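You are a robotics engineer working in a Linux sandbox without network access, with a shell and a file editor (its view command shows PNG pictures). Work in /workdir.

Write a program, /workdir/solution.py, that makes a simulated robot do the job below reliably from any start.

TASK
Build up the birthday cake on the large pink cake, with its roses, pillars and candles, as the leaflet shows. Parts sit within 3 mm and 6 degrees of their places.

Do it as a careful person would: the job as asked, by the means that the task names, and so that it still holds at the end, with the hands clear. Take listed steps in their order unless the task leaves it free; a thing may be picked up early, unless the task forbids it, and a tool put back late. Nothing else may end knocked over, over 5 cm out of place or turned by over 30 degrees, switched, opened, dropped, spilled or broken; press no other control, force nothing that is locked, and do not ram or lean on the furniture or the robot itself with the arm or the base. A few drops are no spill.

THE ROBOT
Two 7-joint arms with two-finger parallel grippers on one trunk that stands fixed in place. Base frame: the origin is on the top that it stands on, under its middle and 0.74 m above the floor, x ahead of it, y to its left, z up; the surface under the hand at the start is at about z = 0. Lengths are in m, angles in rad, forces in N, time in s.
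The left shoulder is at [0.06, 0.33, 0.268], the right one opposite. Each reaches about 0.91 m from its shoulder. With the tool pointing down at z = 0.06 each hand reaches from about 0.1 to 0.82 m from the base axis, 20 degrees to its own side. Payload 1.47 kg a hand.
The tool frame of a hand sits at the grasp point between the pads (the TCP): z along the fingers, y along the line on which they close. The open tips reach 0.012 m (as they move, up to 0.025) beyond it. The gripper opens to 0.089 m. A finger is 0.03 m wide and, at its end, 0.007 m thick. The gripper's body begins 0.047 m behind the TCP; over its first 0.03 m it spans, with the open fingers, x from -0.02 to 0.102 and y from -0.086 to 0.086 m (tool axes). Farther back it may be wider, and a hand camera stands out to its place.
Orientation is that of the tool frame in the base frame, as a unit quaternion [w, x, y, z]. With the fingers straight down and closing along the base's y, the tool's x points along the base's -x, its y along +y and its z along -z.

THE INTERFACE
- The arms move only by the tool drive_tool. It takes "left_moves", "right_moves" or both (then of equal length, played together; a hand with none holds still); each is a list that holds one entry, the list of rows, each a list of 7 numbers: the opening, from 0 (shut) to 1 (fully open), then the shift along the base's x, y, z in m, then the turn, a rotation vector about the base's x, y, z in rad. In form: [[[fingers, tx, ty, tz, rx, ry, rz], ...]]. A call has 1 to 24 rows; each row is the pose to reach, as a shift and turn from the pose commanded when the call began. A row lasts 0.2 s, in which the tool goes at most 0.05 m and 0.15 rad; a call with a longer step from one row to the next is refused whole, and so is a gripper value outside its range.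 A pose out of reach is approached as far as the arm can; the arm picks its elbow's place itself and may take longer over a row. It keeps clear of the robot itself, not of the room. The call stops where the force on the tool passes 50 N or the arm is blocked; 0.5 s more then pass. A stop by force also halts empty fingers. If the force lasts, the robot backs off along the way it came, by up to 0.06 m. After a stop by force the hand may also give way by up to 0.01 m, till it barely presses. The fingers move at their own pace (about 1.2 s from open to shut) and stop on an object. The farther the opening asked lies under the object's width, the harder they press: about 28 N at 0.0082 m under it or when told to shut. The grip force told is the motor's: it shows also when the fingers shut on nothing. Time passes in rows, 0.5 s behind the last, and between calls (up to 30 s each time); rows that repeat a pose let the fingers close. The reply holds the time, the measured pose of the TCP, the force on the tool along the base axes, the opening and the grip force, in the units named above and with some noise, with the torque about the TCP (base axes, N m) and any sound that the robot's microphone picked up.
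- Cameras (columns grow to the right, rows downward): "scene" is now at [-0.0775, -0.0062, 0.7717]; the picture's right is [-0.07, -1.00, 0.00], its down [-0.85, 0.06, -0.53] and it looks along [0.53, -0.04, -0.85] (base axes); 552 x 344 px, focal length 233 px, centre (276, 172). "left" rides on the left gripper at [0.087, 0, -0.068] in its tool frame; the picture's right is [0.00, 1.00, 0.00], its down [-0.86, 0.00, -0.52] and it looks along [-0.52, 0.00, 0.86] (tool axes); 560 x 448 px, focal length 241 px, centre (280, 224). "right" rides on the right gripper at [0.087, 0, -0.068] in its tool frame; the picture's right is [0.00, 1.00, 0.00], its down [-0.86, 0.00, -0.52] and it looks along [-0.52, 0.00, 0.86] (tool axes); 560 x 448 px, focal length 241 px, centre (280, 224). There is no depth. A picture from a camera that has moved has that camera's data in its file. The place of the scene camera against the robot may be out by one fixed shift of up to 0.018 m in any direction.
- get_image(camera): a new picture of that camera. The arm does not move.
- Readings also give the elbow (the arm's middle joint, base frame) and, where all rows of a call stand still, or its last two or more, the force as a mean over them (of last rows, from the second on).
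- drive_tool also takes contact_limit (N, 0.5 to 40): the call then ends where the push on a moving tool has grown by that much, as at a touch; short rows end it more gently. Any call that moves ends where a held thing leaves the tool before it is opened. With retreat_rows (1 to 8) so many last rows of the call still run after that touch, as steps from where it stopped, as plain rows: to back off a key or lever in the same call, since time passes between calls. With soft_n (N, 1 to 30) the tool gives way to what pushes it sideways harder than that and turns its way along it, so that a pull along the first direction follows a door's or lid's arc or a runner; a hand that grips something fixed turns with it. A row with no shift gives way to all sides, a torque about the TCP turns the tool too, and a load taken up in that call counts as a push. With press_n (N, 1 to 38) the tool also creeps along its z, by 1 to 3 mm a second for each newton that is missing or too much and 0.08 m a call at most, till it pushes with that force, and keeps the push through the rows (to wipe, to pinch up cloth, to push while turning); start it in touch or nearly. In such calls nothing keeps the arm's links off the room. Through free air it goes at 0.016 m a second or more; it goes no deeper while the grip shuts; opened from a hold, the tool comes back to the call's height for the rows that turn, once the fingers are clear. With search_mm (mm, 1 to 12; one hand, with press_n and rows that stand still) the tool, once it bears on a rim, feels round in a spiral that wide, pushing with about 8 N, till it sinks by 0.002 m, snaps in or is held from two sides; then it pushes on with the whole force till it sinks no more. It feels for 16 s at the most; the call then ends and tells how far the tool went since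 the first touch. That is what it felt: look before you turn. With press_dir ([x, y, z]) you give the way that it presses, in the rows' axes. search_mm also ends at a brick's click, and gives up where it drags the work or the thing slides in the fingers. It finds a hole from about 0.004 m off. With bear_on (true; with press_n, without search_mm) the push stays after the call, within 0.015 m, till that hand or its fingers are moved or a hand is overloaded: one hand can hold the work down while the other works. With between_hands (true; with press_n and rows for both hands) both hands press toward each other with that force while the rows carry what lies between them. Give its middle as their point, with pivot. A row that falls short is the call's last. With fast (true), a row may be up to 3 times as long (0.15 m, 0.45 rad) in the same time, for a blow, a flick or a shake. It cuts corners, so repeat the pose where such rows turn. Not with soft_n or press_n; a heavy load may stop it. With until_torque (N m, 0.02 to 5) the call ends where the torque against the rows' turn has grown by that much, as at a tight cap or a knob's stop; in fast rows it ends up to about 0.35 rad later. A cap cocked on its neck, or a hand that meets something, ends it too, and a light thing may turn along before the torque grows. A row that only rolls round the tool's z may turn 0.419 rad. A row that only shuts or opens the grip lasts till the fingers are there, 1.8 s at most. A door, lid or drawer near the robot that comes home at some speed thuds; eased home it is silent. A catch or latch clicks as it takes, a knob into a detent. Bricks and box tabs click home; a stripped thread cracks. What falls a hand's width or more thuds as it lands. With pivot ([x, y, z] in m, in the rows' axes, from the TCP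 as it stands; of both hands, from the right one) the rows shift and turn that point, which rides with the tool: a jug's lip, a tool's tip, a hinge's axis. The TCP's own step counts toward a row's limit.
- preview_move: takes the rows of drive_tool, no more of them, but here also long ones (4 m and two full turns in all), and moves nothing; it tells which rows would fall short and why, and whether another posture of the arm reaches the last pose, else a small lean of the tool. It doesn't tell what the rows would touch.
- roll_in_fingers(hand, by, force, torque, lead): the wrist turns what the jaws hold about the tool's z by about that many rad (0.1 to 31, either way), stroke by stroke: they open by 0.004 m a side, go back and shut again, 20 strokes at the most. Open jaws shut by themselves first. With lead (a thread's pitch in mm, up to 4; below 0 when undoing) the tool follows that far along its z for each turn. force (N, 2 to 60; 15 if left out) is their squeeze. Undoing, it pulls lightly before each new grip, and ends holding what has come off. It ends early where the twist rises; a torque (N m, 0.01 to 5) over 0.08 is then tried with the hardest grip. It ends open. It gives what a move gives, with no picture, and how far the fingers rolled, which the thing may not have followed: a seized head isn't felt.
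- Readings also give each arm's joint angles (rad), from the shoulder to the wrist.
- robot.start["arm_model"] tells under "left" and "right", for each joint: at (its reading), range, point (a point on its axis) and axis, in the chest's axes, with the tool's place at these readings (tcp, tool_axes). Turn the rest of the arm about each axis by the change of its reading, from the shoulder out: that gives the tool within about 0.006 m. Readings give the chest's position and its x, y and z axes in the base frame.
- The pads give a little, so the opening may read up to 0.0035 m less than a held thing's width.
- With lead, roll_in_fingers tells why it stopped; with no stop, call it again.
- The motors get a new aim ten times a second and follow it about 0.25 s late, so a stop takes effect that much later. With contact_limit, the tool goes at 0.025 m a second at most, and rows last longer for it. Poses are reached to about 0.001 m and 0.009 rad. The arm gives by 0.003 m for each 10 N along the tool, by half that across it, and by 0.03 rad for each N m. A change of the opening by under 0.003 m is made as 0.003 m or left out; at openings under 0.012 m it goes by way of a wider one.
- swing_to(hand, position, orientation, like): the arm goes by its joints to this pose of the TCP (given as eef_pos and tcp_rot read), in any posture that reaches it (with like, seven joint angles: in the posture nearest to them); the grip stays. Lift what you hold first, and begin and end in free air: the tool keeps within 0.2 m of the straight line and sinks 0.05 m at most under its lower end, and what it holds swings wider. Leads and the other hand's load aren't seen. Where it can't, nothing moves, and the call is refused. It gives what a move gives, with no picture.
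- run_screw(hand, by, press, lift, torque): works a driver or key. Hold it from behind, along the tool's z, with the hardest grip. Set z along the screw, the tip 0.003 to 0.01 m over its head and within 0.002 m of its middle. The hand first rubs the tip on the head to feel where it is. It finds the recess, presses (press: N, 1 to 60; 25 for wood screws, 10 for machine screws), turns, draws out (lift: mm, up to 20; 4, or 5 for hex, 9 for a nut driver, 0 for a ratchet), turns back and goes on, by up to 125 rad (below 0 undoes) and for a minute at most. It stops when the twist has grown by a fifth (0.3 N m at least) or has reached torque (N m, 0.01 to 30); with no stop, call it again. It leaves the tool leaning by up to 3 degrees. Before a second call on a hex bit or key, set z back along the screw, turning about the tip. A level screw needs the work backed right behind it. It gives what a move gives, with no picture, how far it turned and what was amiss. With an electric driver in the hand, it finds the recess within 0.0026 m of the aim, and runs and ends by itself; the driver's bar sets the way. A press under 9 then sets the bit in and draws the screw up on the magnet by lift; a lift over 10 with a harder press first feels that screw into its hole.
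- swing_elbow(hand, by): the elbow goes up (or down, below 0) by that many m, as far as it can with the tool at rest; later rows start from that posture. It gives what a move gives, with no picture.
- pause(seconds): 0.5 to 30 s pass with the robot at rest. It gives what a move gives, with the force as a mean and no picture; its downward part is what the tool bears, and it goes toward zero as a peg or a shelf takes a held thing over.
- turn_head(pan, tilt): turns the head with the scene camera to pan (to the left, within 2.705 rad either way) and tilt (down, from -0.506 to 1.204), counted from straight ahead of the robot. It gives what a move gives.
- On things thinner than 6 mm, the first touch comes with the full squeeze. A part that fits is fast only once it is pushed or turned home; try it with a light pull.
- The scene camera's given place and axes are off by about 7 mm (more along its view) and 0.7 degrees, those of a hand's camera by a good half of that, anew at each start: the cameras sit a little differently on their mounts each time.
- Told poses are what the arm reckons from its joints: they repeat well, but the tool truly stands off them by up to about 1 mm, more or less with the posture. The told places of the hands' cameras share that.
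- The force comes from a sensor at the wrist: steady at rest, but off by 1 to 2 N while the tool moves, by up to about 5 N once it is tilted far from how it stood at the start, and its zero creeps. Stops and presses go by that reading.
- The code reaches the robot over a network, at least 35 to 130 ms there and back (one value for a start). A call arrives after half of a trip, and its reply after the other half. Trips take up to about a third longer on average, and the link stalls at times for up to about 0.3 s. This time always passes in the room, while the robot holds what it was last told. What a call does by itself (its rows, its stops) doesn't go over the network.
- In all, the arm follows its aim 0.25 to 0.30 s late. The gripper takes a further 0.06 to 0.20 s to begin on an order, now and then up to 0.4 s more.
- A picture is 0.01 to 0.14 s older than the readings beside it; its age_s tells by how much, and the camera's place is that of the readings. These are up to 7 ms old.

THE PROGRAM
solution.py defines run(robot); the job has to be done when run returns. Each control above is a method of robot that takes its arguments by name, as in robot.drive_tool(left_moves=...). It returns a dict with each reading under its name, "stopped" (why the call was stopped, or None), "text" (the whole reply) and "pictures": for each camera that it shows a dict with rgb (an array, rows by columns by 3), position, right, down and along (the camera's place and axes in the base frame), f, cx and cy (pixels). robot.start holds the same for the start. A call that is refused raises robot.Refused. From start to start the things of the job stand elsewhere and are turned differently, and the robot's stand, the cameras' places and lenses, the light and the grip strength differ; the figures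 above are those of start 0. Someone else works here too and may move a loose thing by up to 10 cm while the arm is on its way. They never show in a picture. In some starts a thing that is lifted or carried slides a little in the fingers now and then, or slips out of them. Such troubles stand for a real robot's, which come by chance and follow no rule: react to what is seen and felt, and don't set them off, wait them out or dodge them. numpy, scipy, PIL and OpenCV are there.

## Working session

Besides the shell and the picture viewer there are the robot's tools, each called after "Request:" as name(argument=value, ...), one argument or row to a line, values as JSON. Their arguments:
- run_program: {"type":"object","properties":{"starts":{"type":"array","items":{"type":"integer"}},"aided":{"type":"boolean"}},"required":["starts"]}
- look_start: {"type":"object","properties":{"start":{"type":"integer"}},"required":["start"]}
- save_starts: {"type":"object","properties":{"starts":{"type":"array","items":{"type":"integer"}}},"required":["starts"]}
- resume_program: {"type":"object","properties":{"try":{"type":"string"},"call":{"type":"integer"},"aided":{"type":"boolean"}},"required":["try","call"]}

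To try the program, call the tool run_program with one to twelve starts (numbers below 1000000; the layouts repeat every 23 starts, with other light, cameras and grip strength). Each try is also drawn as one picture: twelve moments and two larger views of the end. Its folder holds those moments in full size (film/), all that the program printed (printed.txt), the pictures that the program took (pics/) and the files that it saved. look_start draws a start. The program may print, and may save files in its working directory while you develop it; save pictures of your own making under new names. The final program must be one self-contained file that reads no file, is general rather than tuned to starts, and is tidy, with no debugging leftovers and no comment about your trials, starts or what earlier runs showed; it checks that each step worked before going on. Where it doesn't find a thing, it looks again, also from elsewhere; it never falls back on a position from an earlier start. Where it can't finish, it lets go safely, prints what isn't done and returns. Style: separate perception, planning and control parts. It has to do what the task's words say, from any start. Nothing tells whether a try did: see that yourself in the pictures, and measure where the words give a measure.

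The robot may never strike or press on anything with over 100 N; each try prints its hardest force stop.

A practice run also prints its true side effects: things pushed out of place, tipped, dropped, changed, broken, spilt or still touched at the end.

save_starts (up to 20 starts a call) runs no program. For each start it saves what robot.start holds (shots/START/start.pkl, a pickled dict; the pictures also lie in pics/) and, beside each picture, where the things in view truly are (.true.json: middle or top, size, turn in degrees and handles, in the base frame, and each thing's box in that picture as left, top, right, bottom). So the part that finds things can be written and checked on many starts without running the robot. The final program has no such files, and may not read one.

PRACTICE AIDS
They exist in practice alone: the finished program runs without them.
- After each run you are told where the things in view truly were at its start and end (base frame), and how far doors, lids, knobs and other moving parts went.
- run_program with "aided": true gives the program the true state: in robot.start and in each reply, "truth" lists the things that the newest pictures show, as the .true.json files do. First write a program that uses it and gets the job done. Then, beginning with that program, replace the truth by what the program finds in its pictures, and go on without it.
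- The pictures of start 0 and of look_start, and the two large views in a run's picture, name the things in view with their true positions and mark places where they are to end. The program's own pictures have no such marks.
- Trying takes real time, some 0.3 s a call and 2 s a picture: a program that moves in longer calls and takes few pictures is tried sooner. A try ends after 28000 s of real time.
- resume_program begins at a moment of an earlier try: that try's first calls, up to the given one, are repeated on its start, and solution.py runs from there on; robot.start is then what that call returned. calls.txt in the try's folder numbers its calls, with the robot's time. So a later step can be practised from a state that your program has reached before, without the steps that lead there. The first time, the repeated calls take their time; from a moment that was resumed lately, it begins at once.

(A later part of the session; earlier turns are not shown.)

```bash
cd /workdir; cat src/g_*.py src/h_*.py
```

```text
# ======================================================================================
# Perception: the loose parts
# ======================================================================================

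SURE_FIT = 0.4
LOOK_ALIKE = {'yellow': 'gold', 'gold': 'yellow'}


class Outline:
    """Points on a shape's silhouette and on its face, for each angle between its axis and the eye.

    They are given in the shape's frame, turned so that the eye lies toward +x.
    """

    STEP, EDGE_POINTS, FACE_POINTS = np.radians(5), 48, 16

    def __init__(self, shape):
        self.palette = sorted(set(shape.colours))
        corners = np.vstack([[0, 0], np.c_[shape.depths, shape.radii], [shape.length, 0]])
        along = np.r_[0, np.cumsum(norm(np.diff(corners, axis=0)))]
        self.grain = along[-1] / 170
        marks = np.arange(0, along[-1], self.grain)
        depths, radii = (np.interp(marks, along, column) for column in corners.T)
        rings = radii[:, None, None] * circle(96) + depths[:, None, None] * UP
        rows = np.clip(np.searchsorted(along, marks) - 2, 0, len(shape.colours) - 1)
        colours = np.repeat([self.palette.index(shape.colours[row]) for row in rows], rings.shape[1])
        tables = [self.trace(rings, colours, tilt) for tilt in np.arange(0, np.pi + 0.01, self.STEP)]
        self.points, self.normals, self.colours, sizes = (np.array(table) for table in zip(*tables))
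        self.weights = np.repeat(sizes / sizes.mean(0), [self.EDGE_POINTS, self.FACE_POINTS], 1) / self.points.shape[1]

    def trace(self, rings, colours, tilt):
        axes, points = about(1, tilt), rings.reshape(-1, 3)
        flat = (rings @ axes)[..., :2] / self.grain * 2
        flat += 4 - flat.min((0, 1))
        front = np.full((flat.max((0, 1))[::-1] + 5).astype(int), -1, np.int32)
        for i in np.arange(len(rings) - 1)[::1 if tilt < np.pi / 2 else -1]:
            hull = cv2.convexHull(np.round(flat[i:i + 2].reshape(-1, 2)).astype(np.int32))
            cv2.fillConvexPoly(front, hull, int(i))
        mask = (front >= 0).astype(np.uint8)
        rim = max(cv2.findContours(mask, cv2.RETR_EXTERNAL, cv2.CHAIN_APPROX_NONE)[0], key=len)[:, 0]
        picks = np.linspace(0, len(rim), self.EDGE_POINTS, endpoint=False).astype(int)
        tangents = unit(rim[(picks + 4) % len(rim)] - rim[picks - 4])
        inside = np.argwhere(cv2.erode(mask, np.ones((5, 5))))[:, ::-1]
        spots = np.vstack([rim[picks], inside[np.linspace(0, len(inside) - 1, self.FACE_POINTS + 2).astype(int)[1:-1]]])
        ring = front[spots[:, 1], spots[:, 0]]
        nearest = ring * rings.shape[1] + norm(flat[ring] - spots[:, None]).argmin(1)
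        places = np.c_[(spots - flat[0, 0]) * self.grain / 2, points[nearest] @ axes[:, 2]] @ axes.T
        normals = np.c_[-tangents[:, 1], tangents[:, 0], np.zeros(len(picks))] @ axes.T
        return places, normals, colours[nearest], (cv2.arcLength(rim, True), mask.sum())

    def evidence(self, view, tops, axes, spread, by_cake=False):
        """For each pose: the mean support (-1 to 1) that its points get from the view, and the share seen.

        By a cake, white takes on the cake's colour: there faint edges count, and none that lack the part's colour.
        """
        toward = view.eye - tops
        sides = np.round(angle_between(toward, axes) / self.STEP).astype(int)
        turned = np.swapaxes(axes_along(axes, toward), 1, 2)
        points = tops[:, None] + self.points[sides] @ turned
        outward = self.normals[sides] @ turned * (spread * norm(toward) / view.focal)[:, None, None]
        edge, face = np.split(points, [self.EDGE_POINTS], 1)
        inner, outer = np.split(sample(view.tints, view.project(np.hstack([edge - outward, face, edge + outward]))),
                                [points.shape[1]], 1)
        palette = [('pale' if by_cake else 'ivory') if colour == 'white' else colour for colour in self.palette]
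        own = np.choose(self.colours[sides], [likeness(colour, inner) for colour in palette])
        half, anyhow, bar = (0.15, 0.8, 0.7) if by_cake else (0.35, 1.1, 0.45)
        edges = contrast(inner[:, :self.EDGE_POINTS], outer, half) * (anyhow + (2 - anyhow) * own[:, :self.EDGE_POINTS]) - bar
        seen = view.sees(points) * self.weights[sides]
        return (np.hstack([edges, own[:, self.EDGE_POINTS:] - 0.6]) * seen).sum(1), seen.sum(1)


outline_of = functools.cache(Outline)


def sphere(count):
    """Directions spread evenly all round."""
    steps = np.arange(count) + 0.5
    return direction(steps * np.pi * (3 - 5 ** 0.5), np.arcsin(1 - 2 * steps / count))


class Fitter:
    """Fits a shape to several views. With platforms it has to rest on them or on the table; without, it is by a cake."""

    def __init__(self, shape, views, random, platforms=None):
        self.shape, self.views, self.random, self.platforms = shape, views, random, platforms

    def unrest(self, tops, axes):
        """How far each pose floats or sinks in, from 0 to 1; an upright part may stand in a hole."""
        if self.platforms is None or self.shape is PLATE:
            return 0
        rings = tops[:, None] + axes[:, None] * self.shape.depths[:, None]
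        lowest = rings[..., 2] - self.shape.radii * norm(axes[:, :2])[:, None]
        floating = (lowest - level_under(rings, self.platforms)).min(1)
        sunk = (level_under(rings, self.platforms[:1]) - lowest).max(1)
        for solid in self.platforms[1:]:
            inside = (0.5 * self.shape.radii - solid.distance(rings)).max(1)
            sunk = np.maximum(sunk, inside * ramp(axes[:, 2], -0.998, -0.99))
        miss = np.maximum(np.maximum(floating, sunk) - 0.5 * MM, 0)
        return miss / (miss + 4 * MM)

    def support(self, tops, axes, spread=1.0):
        """How well the views bear out each pose, and how much of it they show; both summed over the views."""
        total, seen = np.sum([outline_of(self.shape).evidence(view, tops, axes, spread, self.platforms is None)
                              for view in self.views], 0)
        return total - 0.3 * len(self.views) * self.unrest(tops, axes), seen

    def refine(self, pose, shift, turn, stiffness=0.0, spread=1.0, rounds=12):
        """The best pose near the given one, its support, and its fit (about 0.5 for a true part, 0 for none).

        `shift` and `turn` tell how far off the pose may be, and `stiffness` how much it is to be trusted.
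        """
        scale = np.r_[np.full(3, shift), np.broadcast_to(turn, 2)]

        def unpack(values):
            axes = unit(pose[:3, 2] + (values * scale)[..., 3:] @ pose[:3, :2].T)
            return pose[:3, 3] + (values * scale)[..., :3] + (pose[:3, 2] - axes) * self.shape.middle, axes

        def score(values):
            return self.support(*unpack(values), spread)[0] - stiffness * np.log1p(norm(values) ** 2)

        top, axis = unpack(search(score, np.zeros(5), np.ones(5), self.random, rounds)[0])
        total, seen = self.support(top[None], axis[None], spread)
        return frame(axes_along(axis, pose[:3, 0]), top), total[0], total[0] / (seen[0] + 0.25 * len(self.views) ** 0.5)

    def any_way(self, spot):
        """The pose of a part whose middle lies near the spot, and its fit. Poses of easy rest are favoured."""
        shape, axes = self.shape, np.vstack([-UP, UP, sphere(260)])
        axes = axes[axes[:, 2] < {PLATE: -0.8, CANDLE: 0.3}.get(shape, 2)]
        depths = shape.middle + shape.length * (np.linspace(-0.3, 0.3, 5) if shape.length > 0.05 else np.zeros(1))
        tops = spot - axes * depths[:, None, None]
        scores = self.support(tops.reshape(-1, 3), np.tile(axes, (len(depths), 1)), 2.0)[0].reshape(tops.shape[:2])
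        poses, scores = frame(axes_along(axes), tops[scores.argmax(0), range(len(axes))]), scores.max(0)
        rough = []
        while len(rough) < 4 and np.isfinite(scores.max()):
            best = scores.argmax()
            scores[angle_between(axes, axes[best]) < 0.9] = -np.inf
            rough.append(self.refine(poses[best], 3 * MM, 0.2, spread=1.4, rounds=6))
        free = self.refine(max(rough, key=lambda entry: entry[1])[0], 1.5 * MM, 0.12)
        found = [(1.0, free)]
        for pose in poses[np.abs(axes[:, 2]) == 1]:
            found.append((1.15 if pose[2, 2] < 0 else 1.03, self.refine(pose, 3 * MM, 0, rounds=9)))
        if abs(free[0][2, 2]) < 0.6:
            flat = frame(axes_along(free[0][:3, 2] * [1, 1, 0], UP), free[0][:3, 3] + UP * free[0][2, 2] * shape.middle)
            found.append((1.1, self.refine(flat, 2 * MM, (0, 0.1), rounds=9)))
        pose, _, fit = max(found, key=lambda entry: entry[0] * entry[1][1])[1]
        return pose, fit


def nearest_views(views, spot, count=8):
    return sorted((view for view in views if view.sees(spot, 15 * MM)), key=lambda view: norm(view.eye - spot))[:count]


def coloured_spots(views, colour, cells, size, count):
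    """The cells (x, y, z, 3) at which most views show a blob of the colour, best first."""
    votes = pooled(views, [likeness(colour, view.tints) for view in views], cells, 1.0)
    step = norm(cells[1, 0, 0] - cells[0, 0, 0])
    votes = ndimage.gaussian_filter(votes, size / step / 2, mode='constant')
    peaks = np.argwhere((votes == ndimage.maximum_filter(votes, 1 + 2 * int(size / step + 0.5))) & (votes > 0.12))
    peaks = peaks[np.argsort(-votes[tuple(peaks.T)])[:count]]
    return cells[tuple(peaks.T)]


def find_parts(shape, views, cells, world, count, random, hunches=()):
    """Parts of a shape that the world does not hold yet, as (fit, thing), best first.

    About `count` are expected; `hunches` are spots to try besides those that the colour points to.
    """
    colour, size = shape.colours[0], min(shape.radius, 25 * MM)
    alike = [solid for item in world.items for solid in item.solids_of(colour, LOOK_ALIKE.get(colour, colour))]
    views = [view.past(world.solids()).blind_to(alike) for view in views]
    found = []
    for spot in [*coloured_spots(views, colour, cells, size, 2 * count + 3), *hunches]:
        near = nearest_views(views, spot)
        if len(near) >= 2 and not (count and any(fit > SURE_FIT and thing.distance(spot) < 0 for fit, thing in found)):
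            pose, fit = Fitter(shape, near, random, world.platforms(spot, 0.08)).any_way(spot)
            found.append((fit, Thing(shape, pose)))
    kept = []
    for fit, thing in sorted(found, key=lambda entry: -entry[0]):
        if min(item.distance(thing.middle) for item in world.items + [other for _, other in kept]) > 3 * MM:
            kept.append((fit, thing))
    return kept


# ======================================================================================
# Perception: a part over its seat
# ======================================================================================

class Landmarks:
    """The free holes of a cake and the parts on it; those near the focus count most."""

    def __init__(self, cake, holes, parts, focus):
        self.centres, self.bores = cake.holes()[holes], cake.shape.bores[holes]
        self.top, self.parts, self.focus = cake.top, parts, focus

    def weight(self, point):
        return 1 / (1 + (norm(point - self.focus) / 0.045) ** 2)

    def evidence(self, view, motions):
        """How well the view bears out each motion (n, 4, 4) of the cake, and how much of the marks it shows."""
        total, shown = np.zeros(len(motions)), 0.0
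        width = max(0.6 * MM, 0.9 * norm(view.eye - self.focus) / view.focal)
        for centre, bore in zip(self.centres, self.bores):
            rings = centre + np.array([bore - width, bore + width])[:, None, None] * circle(24)
            seen = view.sees(transform(motions, rings[1])) * self.weight(centre) / 24
            inner, outer = (sample(view.tints, view.project(transform(motions, ring)))[..., 0] for ring in rings)
            total += (np.sqrt(np.clip(1 - np.exp(inner - outer), 0, 0.6)) * seen).sum(1) - 0.15 * seen.sum(1)
            shown += seen.sum(1).mean()
        for part in self.parts:
            poses, weight = motions @ part.pose, 0.4 * self.weight(part.middle)
            support, seen = outline_of(part.shape).evidence(view, poses[:, :3, 3], poses[:, :3, 2], 1.0)
            total, shown = total + weight * support, shown + weight * seen.mean()
        return total, shown

    def offset(self, view, span=5 * MM):
        """How far, across the line of sight, the marks show from where they should; and the fit (0 to 1)."""
        across, shift = axes_along(self.focus - view.eye)[:, :2], np.zeros(3)
        for half in (span, 1.2 * MM):
            shifts = shift + grid(*[np.linspace(-half, half, 13)] * 2) @ across.T
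            total, shown = self.evidence(view, frame(origin=shifts))
            weights = np.maximum(total - total.max() + 0.08 * abs(total.max()), 0) + 1e-12
            shift = shifts[total.argmax()] if half == span else weights @ shifts / weights.sum()
        return shift, total.max() / (shown + 0.1)

    def motion(self, views, span, turn, rise, random):
        """The motion of the cake, by about that shift, turn and rise at most, that the views bear out best; and the fit."""
        def motions(values):
            return frame(about(2, values[..., 3]), self.top + values[..., :3]) @ frame(origin=-self.top)

        def score(values):
            return sum(self.evidence(view, motions(values))[0] for view in views)

        steps = np.array([2.5 * MM, 2.5 * MM, 3 * MM, 3 * MM / norm(self.centres - self.top).max(initial=0.075)])
        counts = np.floor(np.array([span, span, rise, turn]) / steps)
        tries = grid(*(np.arange(-count, count + 1) for count in counts)) * steps
        best = tries[np.concatenate([score(some) for some in np.array_split(tries, 1 + len(tries) // 2000)]).argmax()]
        values, total = search(score, best, steps * [0.5, 0.5, 0.5 if rise else 1e-4, 0.5], random, 7, 60)
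        return motions(values), total / (0.1 + sum(self.evidence(view, motions(values[None]))[1] for view in views))


def common_shift(views, offsets, focus):
    """The level shift of a cake that best explains the offsets seen in the views."""
    across = np.vstack([axes_along(focus - view.eye)[:, :2].T for view in views])
    seen = np.sum(across * np.repeat(offsets, 2, 0), 1)
    return np.r_[np.linalg.solve(across[:, :2].T @ across[:, :2] + 0.05 * np.eye(2), across[:, :2].T @ seen), 0]


def fit_held(shape, views, pose, tool, random):
    """The pose of a part in a hand, and the fit. It is taken to have slid between the pads only if that shows clearly."""
    fitter, pad = Fitter(shape, views, random), transform(tool, UP[None] * (finger_reach(0.02) - 8 * MM))[0]
    slides = grid(np.radians(np.arange(-40, 41, 4)), *[np.arange(-4, 5) * 2 * MM] * 2)
    turns = rotation(np.outer(slides[:, 0], tool[:3, 1]))
    tops = pad + turns @ (pose[:3, 3] - pad) + slides[:, 1:] @ tool[:3, [0, 2]].T
    best = np.argmax(fitter.support(tops, turns @ pose[:3, 2], 1.6)[0] - 0.003 * norm(slides / [0.15, 3 * MM, 3 * MM]) ** 2)
    slid = fitter.refine(frame(turns[best] @ pose[:3, :3], tops[best]), 1 * MM, (0.04, 0.015), 0.01)
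    kept = fitter.refine(pose, 0.8 * MM, (0.03, 0.015), 0.02)
    return (slid if slid[1] > kept[1] + 0.05 else kept)[::2]


def height_over_seat(views, seat):
    """How far a part that stands in a seat is from home, and the fit."""
    heights = np.arange(-3 * MM, seat.shape.entry, 0.25 * MM)
    tops = seat.pose[:3, 3] + np.outer(heights, UP)
    total, seen = Fitter(seat.shape, views, None).support(tops, np.tile(-UP, (len(tops), 1)))
    fits = ndimage.gaussian_filter1d(total / (seen + 0.25), 1.5)
    return heights[fits.argmax()], fits.max()


def turn_to_feet(views, plate):
    """The plate's pose, turned about its axis so that its feet lie where they show; and the fit."""
    turns = np.radians(np.arange(-45, 45, 0.5))
    tops = transform(plate @ frame(about(2, turns)), FEET).reshape(-1, 3)
    axes = np.tile(plate[:3, 2], (len(tops), 1))
    total, seen = np.sum([outline_of(FOOT).evidence(view, tops, axes, 1.0) for view in views], 0).reshape(2, -1, 4).sum(2)
    fits = ndimage.gaussian_filter1d(total / (seen + 0.5), 1.5, mode='wrap')
    return plate @ frame(about(2, turns[fits.argmax()])), fits.max() - np.median(fits)
```

```bash
cd /workdir; cat src/r_*.py src/s_*.py
```

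```text
# ======================================================================================
# Control: moving the arms
# ======================================================================================

MOST_ROWS = 24


class Setback(Exception):
    """A step did not work out; the job may try it another way."""


class NoWay(Setback):
    """An arm cannot get where it is wanted."""


class Lost(Setback):
    """A thing of the shape is not at the spot where it was expected."""

    def __init__(self, shape, spot):
        super().__init__(f'a {shape.name} is missing')
        self.shape, self.spot = shape, spot


class Arms:
    """Moves the two arms and keeps their latest readings."""

    def __init__(self, robot, planner):
        self.robot, self.planner, self.reading = robot, planner, robot.start
        self.rested = False
        self.asked = {hand: WIDEST for hand in HANDS}
        self.load = {hand: np.zeros((0, 4)) for hand in HANDS}
        self.mounts = {hand: MOUNT for hand in HANDS}
        self.casts = {hand: np.zeros(3, np.float32) for hand in HANDS}

    def pose(self, hand):
        turn = Rotation.from_quat(np.roll(self.reading[hand + '_tcp_rot'], -1))
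        return frame(turn.as_matrix(), self.reading[hand + '_eef_pos'])

    def joints(self, hand):
        return np.array(self.reading[hand + '_joint angles'])

    def opening(self, hand):
        return float(self.reading[hand + '_opening'])

    def force(self, hand):
        return np.array(self.reading.get(hand + '_mean force', self.reading[hand + '_force']))

    def body(self, hand):
        """The hand and what it holds, as balls in the tool frame."""
        return np.vstack([hand_balls(self.opening(hand)), self.load[hand]])

    def occupied(self, hand):
        return self.planner.occupied(hand, self.joints(hand), self.body(hand))

    def picture(self, hand):
        """A picture from a hand, or from the head for None, once the arms have come to rest."""
        if not self.rested:
            self.rest()
        camera = hand or 'scene'
        view = View(self.robot.get_image(camera=camera)['pictures'][camera], hand)
        if hand:
            view.tool = frame(view.pose[:3, :3] @ MOUNT[:3, :3].T, self.pose(hand)[:3, 3])
            view.pose = view.tool @ self.mounts[hand]
            view.tints -= self.casts[hand]
        for side in HANDS:
            view.robot += self.planner.arms[side].solids(self.joints(side), self.pose(side), self.opening(side))
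        return view

    def rest(self):
        self.reading, self.rested = self.robot.pause(seconds=0.5), True

    def drive(self, paths, **options):
        """Takes each hand through its poses, one to a row; tells whether it was stopped on the way."""
        moves = {}
        for hand, poses in paths.items():
            now = self.pose(hand)
            turns = rotation_vector(poses[:, :3, :3] @ now[:3, :3].T)
            grip = np.full(len(poses), self.asked[hand] / WIDEST)
            moves[hand + '_moves'] = [np.c_[grip, poses[:, :3, 3] - now[:3, 3], turns].tolist()]
        self.reading, self.rested = self.robot.drive_tool(**moves, **options), False
        return bool(self.reading['stopped'])

    def slide(self, hand, goal, pace=25 * MM, rests=0, **options):
        return self.slide_all({hand: goal}, pace, rests, **options)

    def slide_all(self, goals, pace, rests=0, **options):
        """Moves each tool along a straight line and keeps it there for some rows; tells whether it was stopped."""
        rows = min(max(steps_between(self.pose(hand), goal, pace, 0.1) for hand, goal in goals.items()), MOST_ROWS - rests)
        shares = np.minimum(np.arange(1, rows + rests + 1) / rows, 1)
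        return self.drive({hand: blend(self.pose(hand), goal, shares) for hand, goal in goals.items()}, **options)

    def bear(self, start, goal, pace, **options):
        """Moves both hands as one, so that what they bear goes gently from one pose to another; tells of a stop."""
        calls = steps_between(start, goal, pace * (MOST_ROWS - 1), 0.5)
        for begin, end in itertools.pairwise(blend(start, goal, np.linspace(0, 1, calls + 1))):
            rows = np.clip(steps_between(begin, end, pace, 0.025), 3, MOST_ROWS - 1)
            speeds = np.r_[np.minimum(np.minimum(np.arange(rows), np.arange(rows)[::-1]) + 1, 3), 0]
            motions = blend(begin, end, np.cumsum(speeds) / speeds.sum()) @ inverse(begin)
            if self.drive({hand: motions @ self.pose(hand) for hand in HANDS}, **options):
                return True
        return False

    def grip(self, hand, opening):
        """Drives the fingers to an opening and returns the one that they reach."""
        self.asked[hand] = opening
        self.drive({hand: self.pose(hand)[None]})
        return self.opening(hand)

    def press(self, hand, height, most):
        """Pushes the tool down to a height, making up for the arm's give, with about `most` newtons at most.

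        It ends unloaded, and returns by how much it stayed above that height.
        """
        idle, give = self.force(hand)[2], 0.0
        for _ in range(4):
            spare = most - (self.force(hand)[2] - idle)
            goal = shifted(self.pose(hand), UP * (height - self.pose(hand)[2, 3]))
            stopped = self.slide(hand, goal, 1.5 * MM, 2, contact_limit=float(np.clip(spare, 3, 30)))
            short = self.pose(hand)[2, 3] - height
            give = 0.0 if stopped else give + short
            if stopped or short < 0.4 * MM or self.force(hand)[2] - idle > most - 2:
                break
        if give > 0.5 * MM:
            self.slide(hand, shifted(self.pose(hand), UP * min(give, 5 * MM)))
        return short

    def swing(self, hand, joints, pose=None, splits=3):
        """Goes straight through the joints' space, in halves where the tool would stray too far."""
        now = self.joints(hand)
        if pose is None:
            pose = self.planner.arms[hand].forward(joints[None])[0][0]
        if not splits or self.planner.is_direct(hand, now, joints):
            turn = np.roll(Rotation.from_matrix(pose[:3, :3]).as_quat(), 1)
            self.rested = False
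            try:
                self.reading = self.robot.swing_to(hand=hand, position=pose[:3, 3].tolist(),
                                                   orientation=turn.tolist(), like=joints.tolist())
            except self.robot.Refused as refusal:
                if not splits:
                    raise NoWay(f'the {hand} arm cannot swing there: {refusal}') from refusal
            else:
                if self.reading['stopped']:
                    raise Setback(f'the {hand} arm was stopped: {self.reading["stopped"]}')
                return
        self.swing(hand, (now + joints) / 2, None, splits - 1)
        self.swing(hand, joints, pose, splits - 1)

    def go(self, hand, pose, track, may_shift_other=True):
        """Takes the hand to a pose in free air, moving the other arm aside if it is in the way.

        `track` is the posture for that pose, or several that the hand is about to take, ending with that one.
        """
        body, other, track = self.body(hand), OTHER[hand], np.atleast_2d(track)
        rival, joints, route = self.occupied(other), track[-1], None
        if self.planner.apart(*self.planner.arms[hand].balls(track, body), rival).min() > ROUTE_GAP:
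            route = self.planner.route(hand, self.joints(hand), joints, body, rival)
        if route is None and may_shift_other:
            way = np.vstack([track, np.linspace(self.joints(hand), joints, 4)])
            self.step_aside(other, self.planner.occupied(hand, way, body))
            route = self.planner.route(hand, self.joints(hand), joints, body, self.occupied(other))
        if route is None:
            raise NoWay(f'no free way for the {hand} arm')
        for via in route[:-1]:
            self.swing(hand, via)
        self.swing(hand, joints, pose)

    def step_aside(self, hand, keep_off=np.zeros((0, 4))):
        """Parks the hand, fingers down, well away from the given balls."""
        arm = self.planner.arms[hand]
        outward = np.sign(arm.shoulder[1])
        swivel, span, height, yaw = grid(np.arange(-0.4, 1.3, 0.2), [0.25, 0.35, 0.45], [0.25, 0.33, 0.42], [-1, 0, 1]).T
        places = arm.shoulder * [1, 1, 0] + direction(outward * swivel) * span[:, None] + height[:, None] * UP
        poses = upright(places, outward * swivel + yaw)
        for berth in (0.07, 0.03, 0.0):
            found = self.planner.choose(hand, poses, np.zeros(len(poses)), self.joints(hand), self.body(hand),
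                                        keep_off + [0, 0, 0, berth])
            if found:
                break
        self.go_to_any(found, may_shift_other=False)

    def go_to_any(self, options, may_shift_other=True):
        """Goes to the cheapest of the options (cost, hand, pose, joints) that has a free way; returns its hand."""
        for _, hand, pose, joints in sorted(options, key=lambda option: option[0]):
            try:
                self.go(hand, pose, joints, may_shift_other)
                return hand
            except NoWay:
                continue
        raise NoWay('no free way for an arm')


# ======================================================================================
# Control: looking
# ======================================================================================

PARTS = {PLATE: 1, ROSES['red']: 3, ROSES['yellow']: 3, CANDLE: 4, PILLAR: 4, HOLDER: 4}
FAINT_FIT, CLEAR_FIT, MARKS_FIT = 0.18, 0.25, 0.2
SEARCHED_HALF = np.array([0.56, 0.30])


class Scout:
    """Takes the cameras to where they can see, and keeps the world up to date."""

    def __init__(self, arms):
        self.arms, self.planner, self.world = arms, arms.planner, arms.planner.world
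        self.random = self.planner.random
        self.mat = self.board = self.cake = self.small = None
        self.seats = []

    def look_at(self, hands, points, blockers, earlier, ranges, elevations, rival=None):
        """A picture of the points; the other arm stays put if its balls are given as the rival."""
        arms, eyes = self.arms, [view.eye for view in earlier]
        options = [option for hand in hands
                   for option in self.planner.viewpoints(hand, arms.mounts[hand], points, blockers, eyes, ranges, elevations,
                                                         arms.joints(hand), arms.body(hand), rival)]
        return arms.picture(arms.go_to_any(options, rival is None))

    def sweep(self, centre, half, heights):
        """Yields pictures, without end, that together show a patch of the table from many sides."""
        points = self.cells(centre, half - 0.03, [MAT_TOP], half.min() / 7).reshape(-1, 3)
        points = points[np.min([norm((points - arm.shoulder)[:, :2]) for arm in self.planner.arms.values()], 0) > 0.1]
        tall = [solid for item in self.world.items if item.summit > 0.07 and item is not UNSEEN for solid in item.solids]
        coverage = Coverage(self.planner, self.arms.mounts, points, heights, tall)
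        while True:
            options = [coverage.next_views(hand, self.arms.joints(hand), self.arms.body(hand)) for hand in HANDS]
            view = self.arms.picture(self.arms.go_to_any(sum(options, [])))
            coverage.note(view.pose)
            yield view

    def cells(self, centre, half, heights, step):
        """A grid (x, y, z, 3) of points round a place, lined up with the mat."""
        sides = [np.arange(-extent, extent, step) for extent in half]
        points = transform(frame(self.mat[:3, :3], centre * [1, 1, 0]), grid(*sides, heights))
        return points.reshape(*map(len, sides), len(heights), 3)

    def survey(self):
        """Finds everything on the table, and where the cameras sit on the hands."""
        self.find_table()
        sweep = self.sweep(self.mat[:3, 3], SEARCHED_HALF, (0.34, 0.45))
        views = list(itertools.islice(sweep, 10))
        views += self.calibrate(views, sweep)
        self.find_furniture(views)
        for _ in range(3):
            cells = self.cells(self.board[:3, 3], SEARCHED_HALF, np.arange(1, 14) * 5 * MM, 5 * MM)
            if not sum(self.add_parts(shape, views, cells) for shape in PARTS):
                return
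            views += itertools.islice(sweep, 3)

    def find_table(self):
        """Finds the grey mat with the head, which looks round if it does not show."""
        self.mat, fit = find_mat(View(self.arms.robot.start['pictures']['scene']))
        for pan in (0.0, 0.4, -0.4):
            if fit > 0.3:
                return
            for hand in HANDS:
                self.arms.step_aside(hand)
            self.arms.robot.turn_head(pan=pan, tilt=1.0)
            self.mat, fit = find_mat(self.arms.picture(None))
        raise Setback('the board was not found')

    def calibrate(self, views, sweep):
        """Finds the large cake and the cameras' mounts, and returns the pictures taken for that."""
        recent, taken = views, []
        for _ in range(3):
            top = find_pink_disc([view.past() for view in recent], self.mat)
            if top is not None:
                fresh = [self.look_down(hand, top, side) for hand in HANDS for side in (-1, 0, 1)]
                pose, mounts, agreeing = calibrate([view.past() for view in recent + fresh], top)
                taken += fresh
                if agreeing > 0.75:
                    break
            recent = list(itertools.islice(sweep, 6))
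            taken += recent
        else:
            raise Setback('the large cake was not found')
        self.arms.mounts.update(mounts)
        for view in views + taken:
            view.pose = view.tool @ mounts[view.hand]
        if not first_hole_is_red([view.past() for view in fresh], pose):
            pose = pose @ frame(about(2, np.pi))
        self.cake = self.world.add(Thing(BIG_CAKE, pose))
        return taken

    def look_down(self, hand, target, side):
        """A picture from above and to one side, with the picture's right turned that way."""
        azimuth = azimuth_of(target - self.planner.arms[hand].shoulder) + 1.7 * side
        offsets = grid(*[np.arange(-2, 3) * 0.02] * 2, [0, 0.04, 0.1, 0.16])
        eyes = target + direction(azimuth) * (0.12 if side else 0.03) + UP * 0.25 + offsets
        poses = camera_poses(self.arms.mounts[hand], target, eyes)
        costs = 8 * norm(offsets)[:, None, None] + 2 * angle_between(poses[..., :3, 0], direction(azimuth))
        options = self.planner.choose(hand, poses.reshape(-1, 4, 4), costs.ravel(), self.arms.joints(hand), self.arms.body(hand))
        return self.arms.picture(self.arms.go_to_any(options))

    def find_furniture(self, views):
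        """Finds the board, the leaflet and the small cake, and with that frees the arms to go low."""
        seen = [view.past(self.cake.solids) for view in views]
        self.board, fit = find_board(seen, self.mat)
        if fit < 0.12:
            raise Setback('the racks were not found')
        for hand in HANDS:
            self.arms.casts[hand] = colour_cast([view for view in seen if view.hand == hand], self.board).astype(np.float32)
        for view in views:
            view.tints -= self.arms.casts[view.hand]
        self.world.items.insert(0, board_at(self.board))
        sheet, fit = find_leaflet(seen, self.board, self.random)
        if fit > 0.15:
            self.world.add(leaflet_at(sheet))
        stand = transform(self.board, STAND_PLACE[None])[0] * [1, 1, 0] + UP * (STAND_TOP + SMALL_CAKE.length)
        pose, fit = match_holes(seen, SMALL_CAKE, upright(stand), 0.02, np.radians(np.arange(90)))
        self.small = self.world.add(Thing(SMALL_CAKE, pose))
        self.seats = seats_of(self.cake, self.small)
        self.world.items.remove(UNSEEN)

    def add_parts(self, shape, views, cells, least=FAINT_FIT):
        """Adds those parts of a shape that the world lacks and the views show; returns how many it still lacks."""
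        lacking = self.lacking(shape)
        found = find_parts(shape, views, cells, self.world, lacking, self.random)[:lacking] if lacking else []
        return lacking - len([self.world.add(thing) for fit, thing in found if fit > least])

    def lacking(self, shape):
        return PARTS[shape] - sum(thing.shape is shape for thing in self.world.things())

    def placed(self):
        return [seat for step in self.seats for seat in step if seat.part]

    def loose(self, shape):
        placed = [seat.part for seat in self.placed()]
        return [thing for thing in self.world.things() if thing.shape is shape and thing not in placed]

    def inspect(self, thing):
        """Looks at a loose part from two sides and corrects its pose; returns the views. A part that is gone is forgotten."""
        shape, views = thing.shape, []
        points = thing.top + np.outer(np.linspace(0, 0.7 * shape.length, 4), thing.axis) + UP * min(shape.radius, 5 * MM)
        for _ in range(2):
            views.append(self.look_at(HANDS, points, self.world.solids([thing]), views,
                                      0.14 + 1.2 * shape.radius + np.array([0, 0.04, 0.09]), [0.85, 0.65, 1.1, 1.35]))
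        self.world.items.remove(thing)
        cells = self.cells(thing.middle, np.full(2, 0.02 + shape.radius), thing.middle[2] + np.arange(-5, 6) * 4 * MM, 4 * MM)
        found = find_parts(shape, views, cells, self.world, 0, self.random, [thing.middle])
        if not found or found[0][0] < FAINT_FIT:
            raise Lost(shape, thing.middle)
        self.world.add(thing).place(found[0][1].pose)
        return views

    def check(self, thing, views):
        """Corrects a loose part's pose with the help of the last view, in which it has to show."""
        views, platforms = [view.past(self.world.solids([thing])) for view in views], self.world.platforms(thing.middle, 0.08)
        fit = Fitter(thing.shape, views[-1:], self.random, platforms).refine(thing.pose, 1.5 * MM, 0.05, 0.02, rounds=5)[2]
        if fit < FAINT_FIT and views[-1].sees(thing.middle, thing.shape.radius):
            self.world.items.remove(thing)
            raise Lost(thing.shape, thing.middle)
        fitter = Fitter(thing.shape, views, self.random, platforms)
        level, plumb = abs(thing.axis[2]) < 1e-6, abs(thing.axis[2]) > 1 - 1e-6
        thing.place(fitter.refine(thing.pose, 1.2 * MM, 0 if plumb else (0 if level else 0.06, 0.06), 0.02)[0])

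    def search(self, shape, spot):
        """Looks for a missing part round the spot, and then all over the table."""
        heights = np.arange(1, max(thing.summit for thing in self.world.things()) / 5 / MM + 6) * 5 * MM
        for centre, half, eye_heights, counts in ((spot, np.full(2, 0.17), (0.24, 0.36), (3, 2)),
                                                  (self.board[:3, 3], SEARCHED_HALF + 0.1, (0.3, 0.45), (8, 4, 4))):
            sweep, views = self.sweep(centre, half, eye_heights), []
            for count in counts:
                views += itertools.islice(sweep, count)
                if not self.add_parts(shape, views, self.cells(centre, half, heights, 5 * MM), CLEAR_FIT):
                    return

    def landmarks(self, seat):
        """The marks by which the seat is found."""
        filled = [other for other in self.placed() if other.host is seat.host]
        holes = sorted(set(range(len(seat.host.shape.holes))) - {other.hole for other in filled})
        return Landmarks(seat.host, holes, [other.part for other in filled if other.hole is not None], seat.mouth)

    def shift_cake(self, motion):
        """Notes that the large cake has moved, with all that it carries."""
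        for thing in [self.cake] + [seat.part for seat in self.placed()]:
            thing.place(motion @ thing.pose)

    def register(self, views, seat, held=()):
        """Corrects the cake's place and the views so that both agree about the seat; returns the views."""
        marks, solids = self.landmarks(seat), self.world.solids() + list(held)
        offsets, fits = zip(*(marks.offset(view.past(solids, 11 * MM)) for view in views))
        clear = [i for i, fit in enumerate(fits) if fit > MARKS_FIT]
        if not clear:
            raise Lost(BIG_CAKE, self.cake.top)
        shift = common_shift([views[i] for i in clear], np.array(offsets)[clear], seat.mouth)
        self.shift_cake(frame(origin=shift))
        for i in clear:
            sight = unit(seat.mouth - views[i].eye)
            views[i] = views[i].moved(shift - sight * (shift @ sight) - offsets[i])
        return views

    def views_round(self, thing, ranges, elevations, count=2):
        """Pictures of a thing's top from different sides."""
        points, views = thing.top + UP * MM + 0.6 * thing.shape.radii[0] * circle(4), []
        for _ in range(count):
            views.append(self.look_at(HANDS, points, self.world.solids([thing]), views, ranges, elevations))
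        return views

    def find_small_cake(self, span, rise):
        """Corrects the small cake's pose by its holes; it may be off by that much sideways and upward."""
        views = self.views_round(self.small, [0.17, 0.21, 0.26], [0.85, 1.05, 0.7])
        marks = Landmarks(self.small, list(range(len(SMALL_CAKE.holes))), [], self.small.top)
        motion, fit = marks.motion([view.past(self.world.solids([self.small])) for view in views], span, np.pi / 4, rise, self.random)
        if fit < MARKS_FIT:
            raise Lost(SMALL_CAKE, self.small.top)
        self.small.place(motion @ self.small.pose)

    def find_spike(self, seat):
        """Moves the small cake's seat to where the plate's spike truly stands."""
        plate = next(other.part for other in self.placed() if other.shape is PLATE)
        views = self.register(self.views_round(plate, [0.22, 0.26, 0.3], [0.7, 0.9]), seat)
        fitter = Fitter(PLATE, [view.past(self.world.solids([plate])) for view in views], self.random)
        pose, _, fit = fitter.refine(plate.pose, 1.5 * MM, 0.01, 0.01)
        if fit > FAINT_FIT:
            seat.shift((pose - seat.pose)[:3, 3] * [1, 1, 0])

    def gauge(self, part, seat, hand):
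        """How far the part that the hand has just left in the seat is from home."""
        other = OTHER[hand]
        views = [self.arms.picture(hand)]
        camera = self.arms.pose(other) @ self.arms.mounts[other]
        if norm(seat.mouth - camera[:3, 3]) < 0.3 and angle_between(seat.mouth - camera[:3, 3], camera[:3, 2]) < 0.7:
            views.append(self.arms.picture(other))
        for _ in range(3):
            views = self.register(views, seat)
            height, fit = height_over_seat([view.past(self.world.solids([part])) for view in views], seat)
            if fit > FAINT_FIT:
                return height
            views = [self.look_at(HANDS, part.top[None] + UP * MM, self.world.solids([part]), views, [0.16, 0.2, 0.25], [0.6, 0.8])]
        self.world.items.remove(part)
        raise Lost(seat.shape, seat.mouth)

    def watch(self, hand, thing, seat, track):
        """Pictures from both hands of a thing held over its seat; `track` lists postures that the hand will take."""
        arm, other = self.planner.arms[hand], OTHER[hand]
        own = self.arms.picture(hand)
        ends = thing.top + np.outer(thing.shape.length - np.array([0, 5, 12, 22]) * MM, thing.axis)
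        points = np.vstack([seat.mouth + UP * MM + 3 * MM * circle(3), ends])
        blockers = self.world.solids() + arm.solids(self.arms.joints(hand), self.arms.pose(hand), self.arms.opening(hand))
        rival = self.planner.occupied(hand, np.vstack([track, self.arms.joints(hand)]), self.arms.body(hand))
        ranges, elevations = np.array([0.14, 0.17, 0.21, 0.27]), [0.6, 0.45, 0.8]
        if thing.shape is PLATE:
            points, ranges, elevations = transform(thing.pose, FEET + UP * 8 * MM), ranges + 0.03, [0.12, 0.03, 0.22]
        try:
            return [own, self.look_at([other], points, blockers, [own], ranges, elevations, rival)]
        except NoWay:
            return [own]
```

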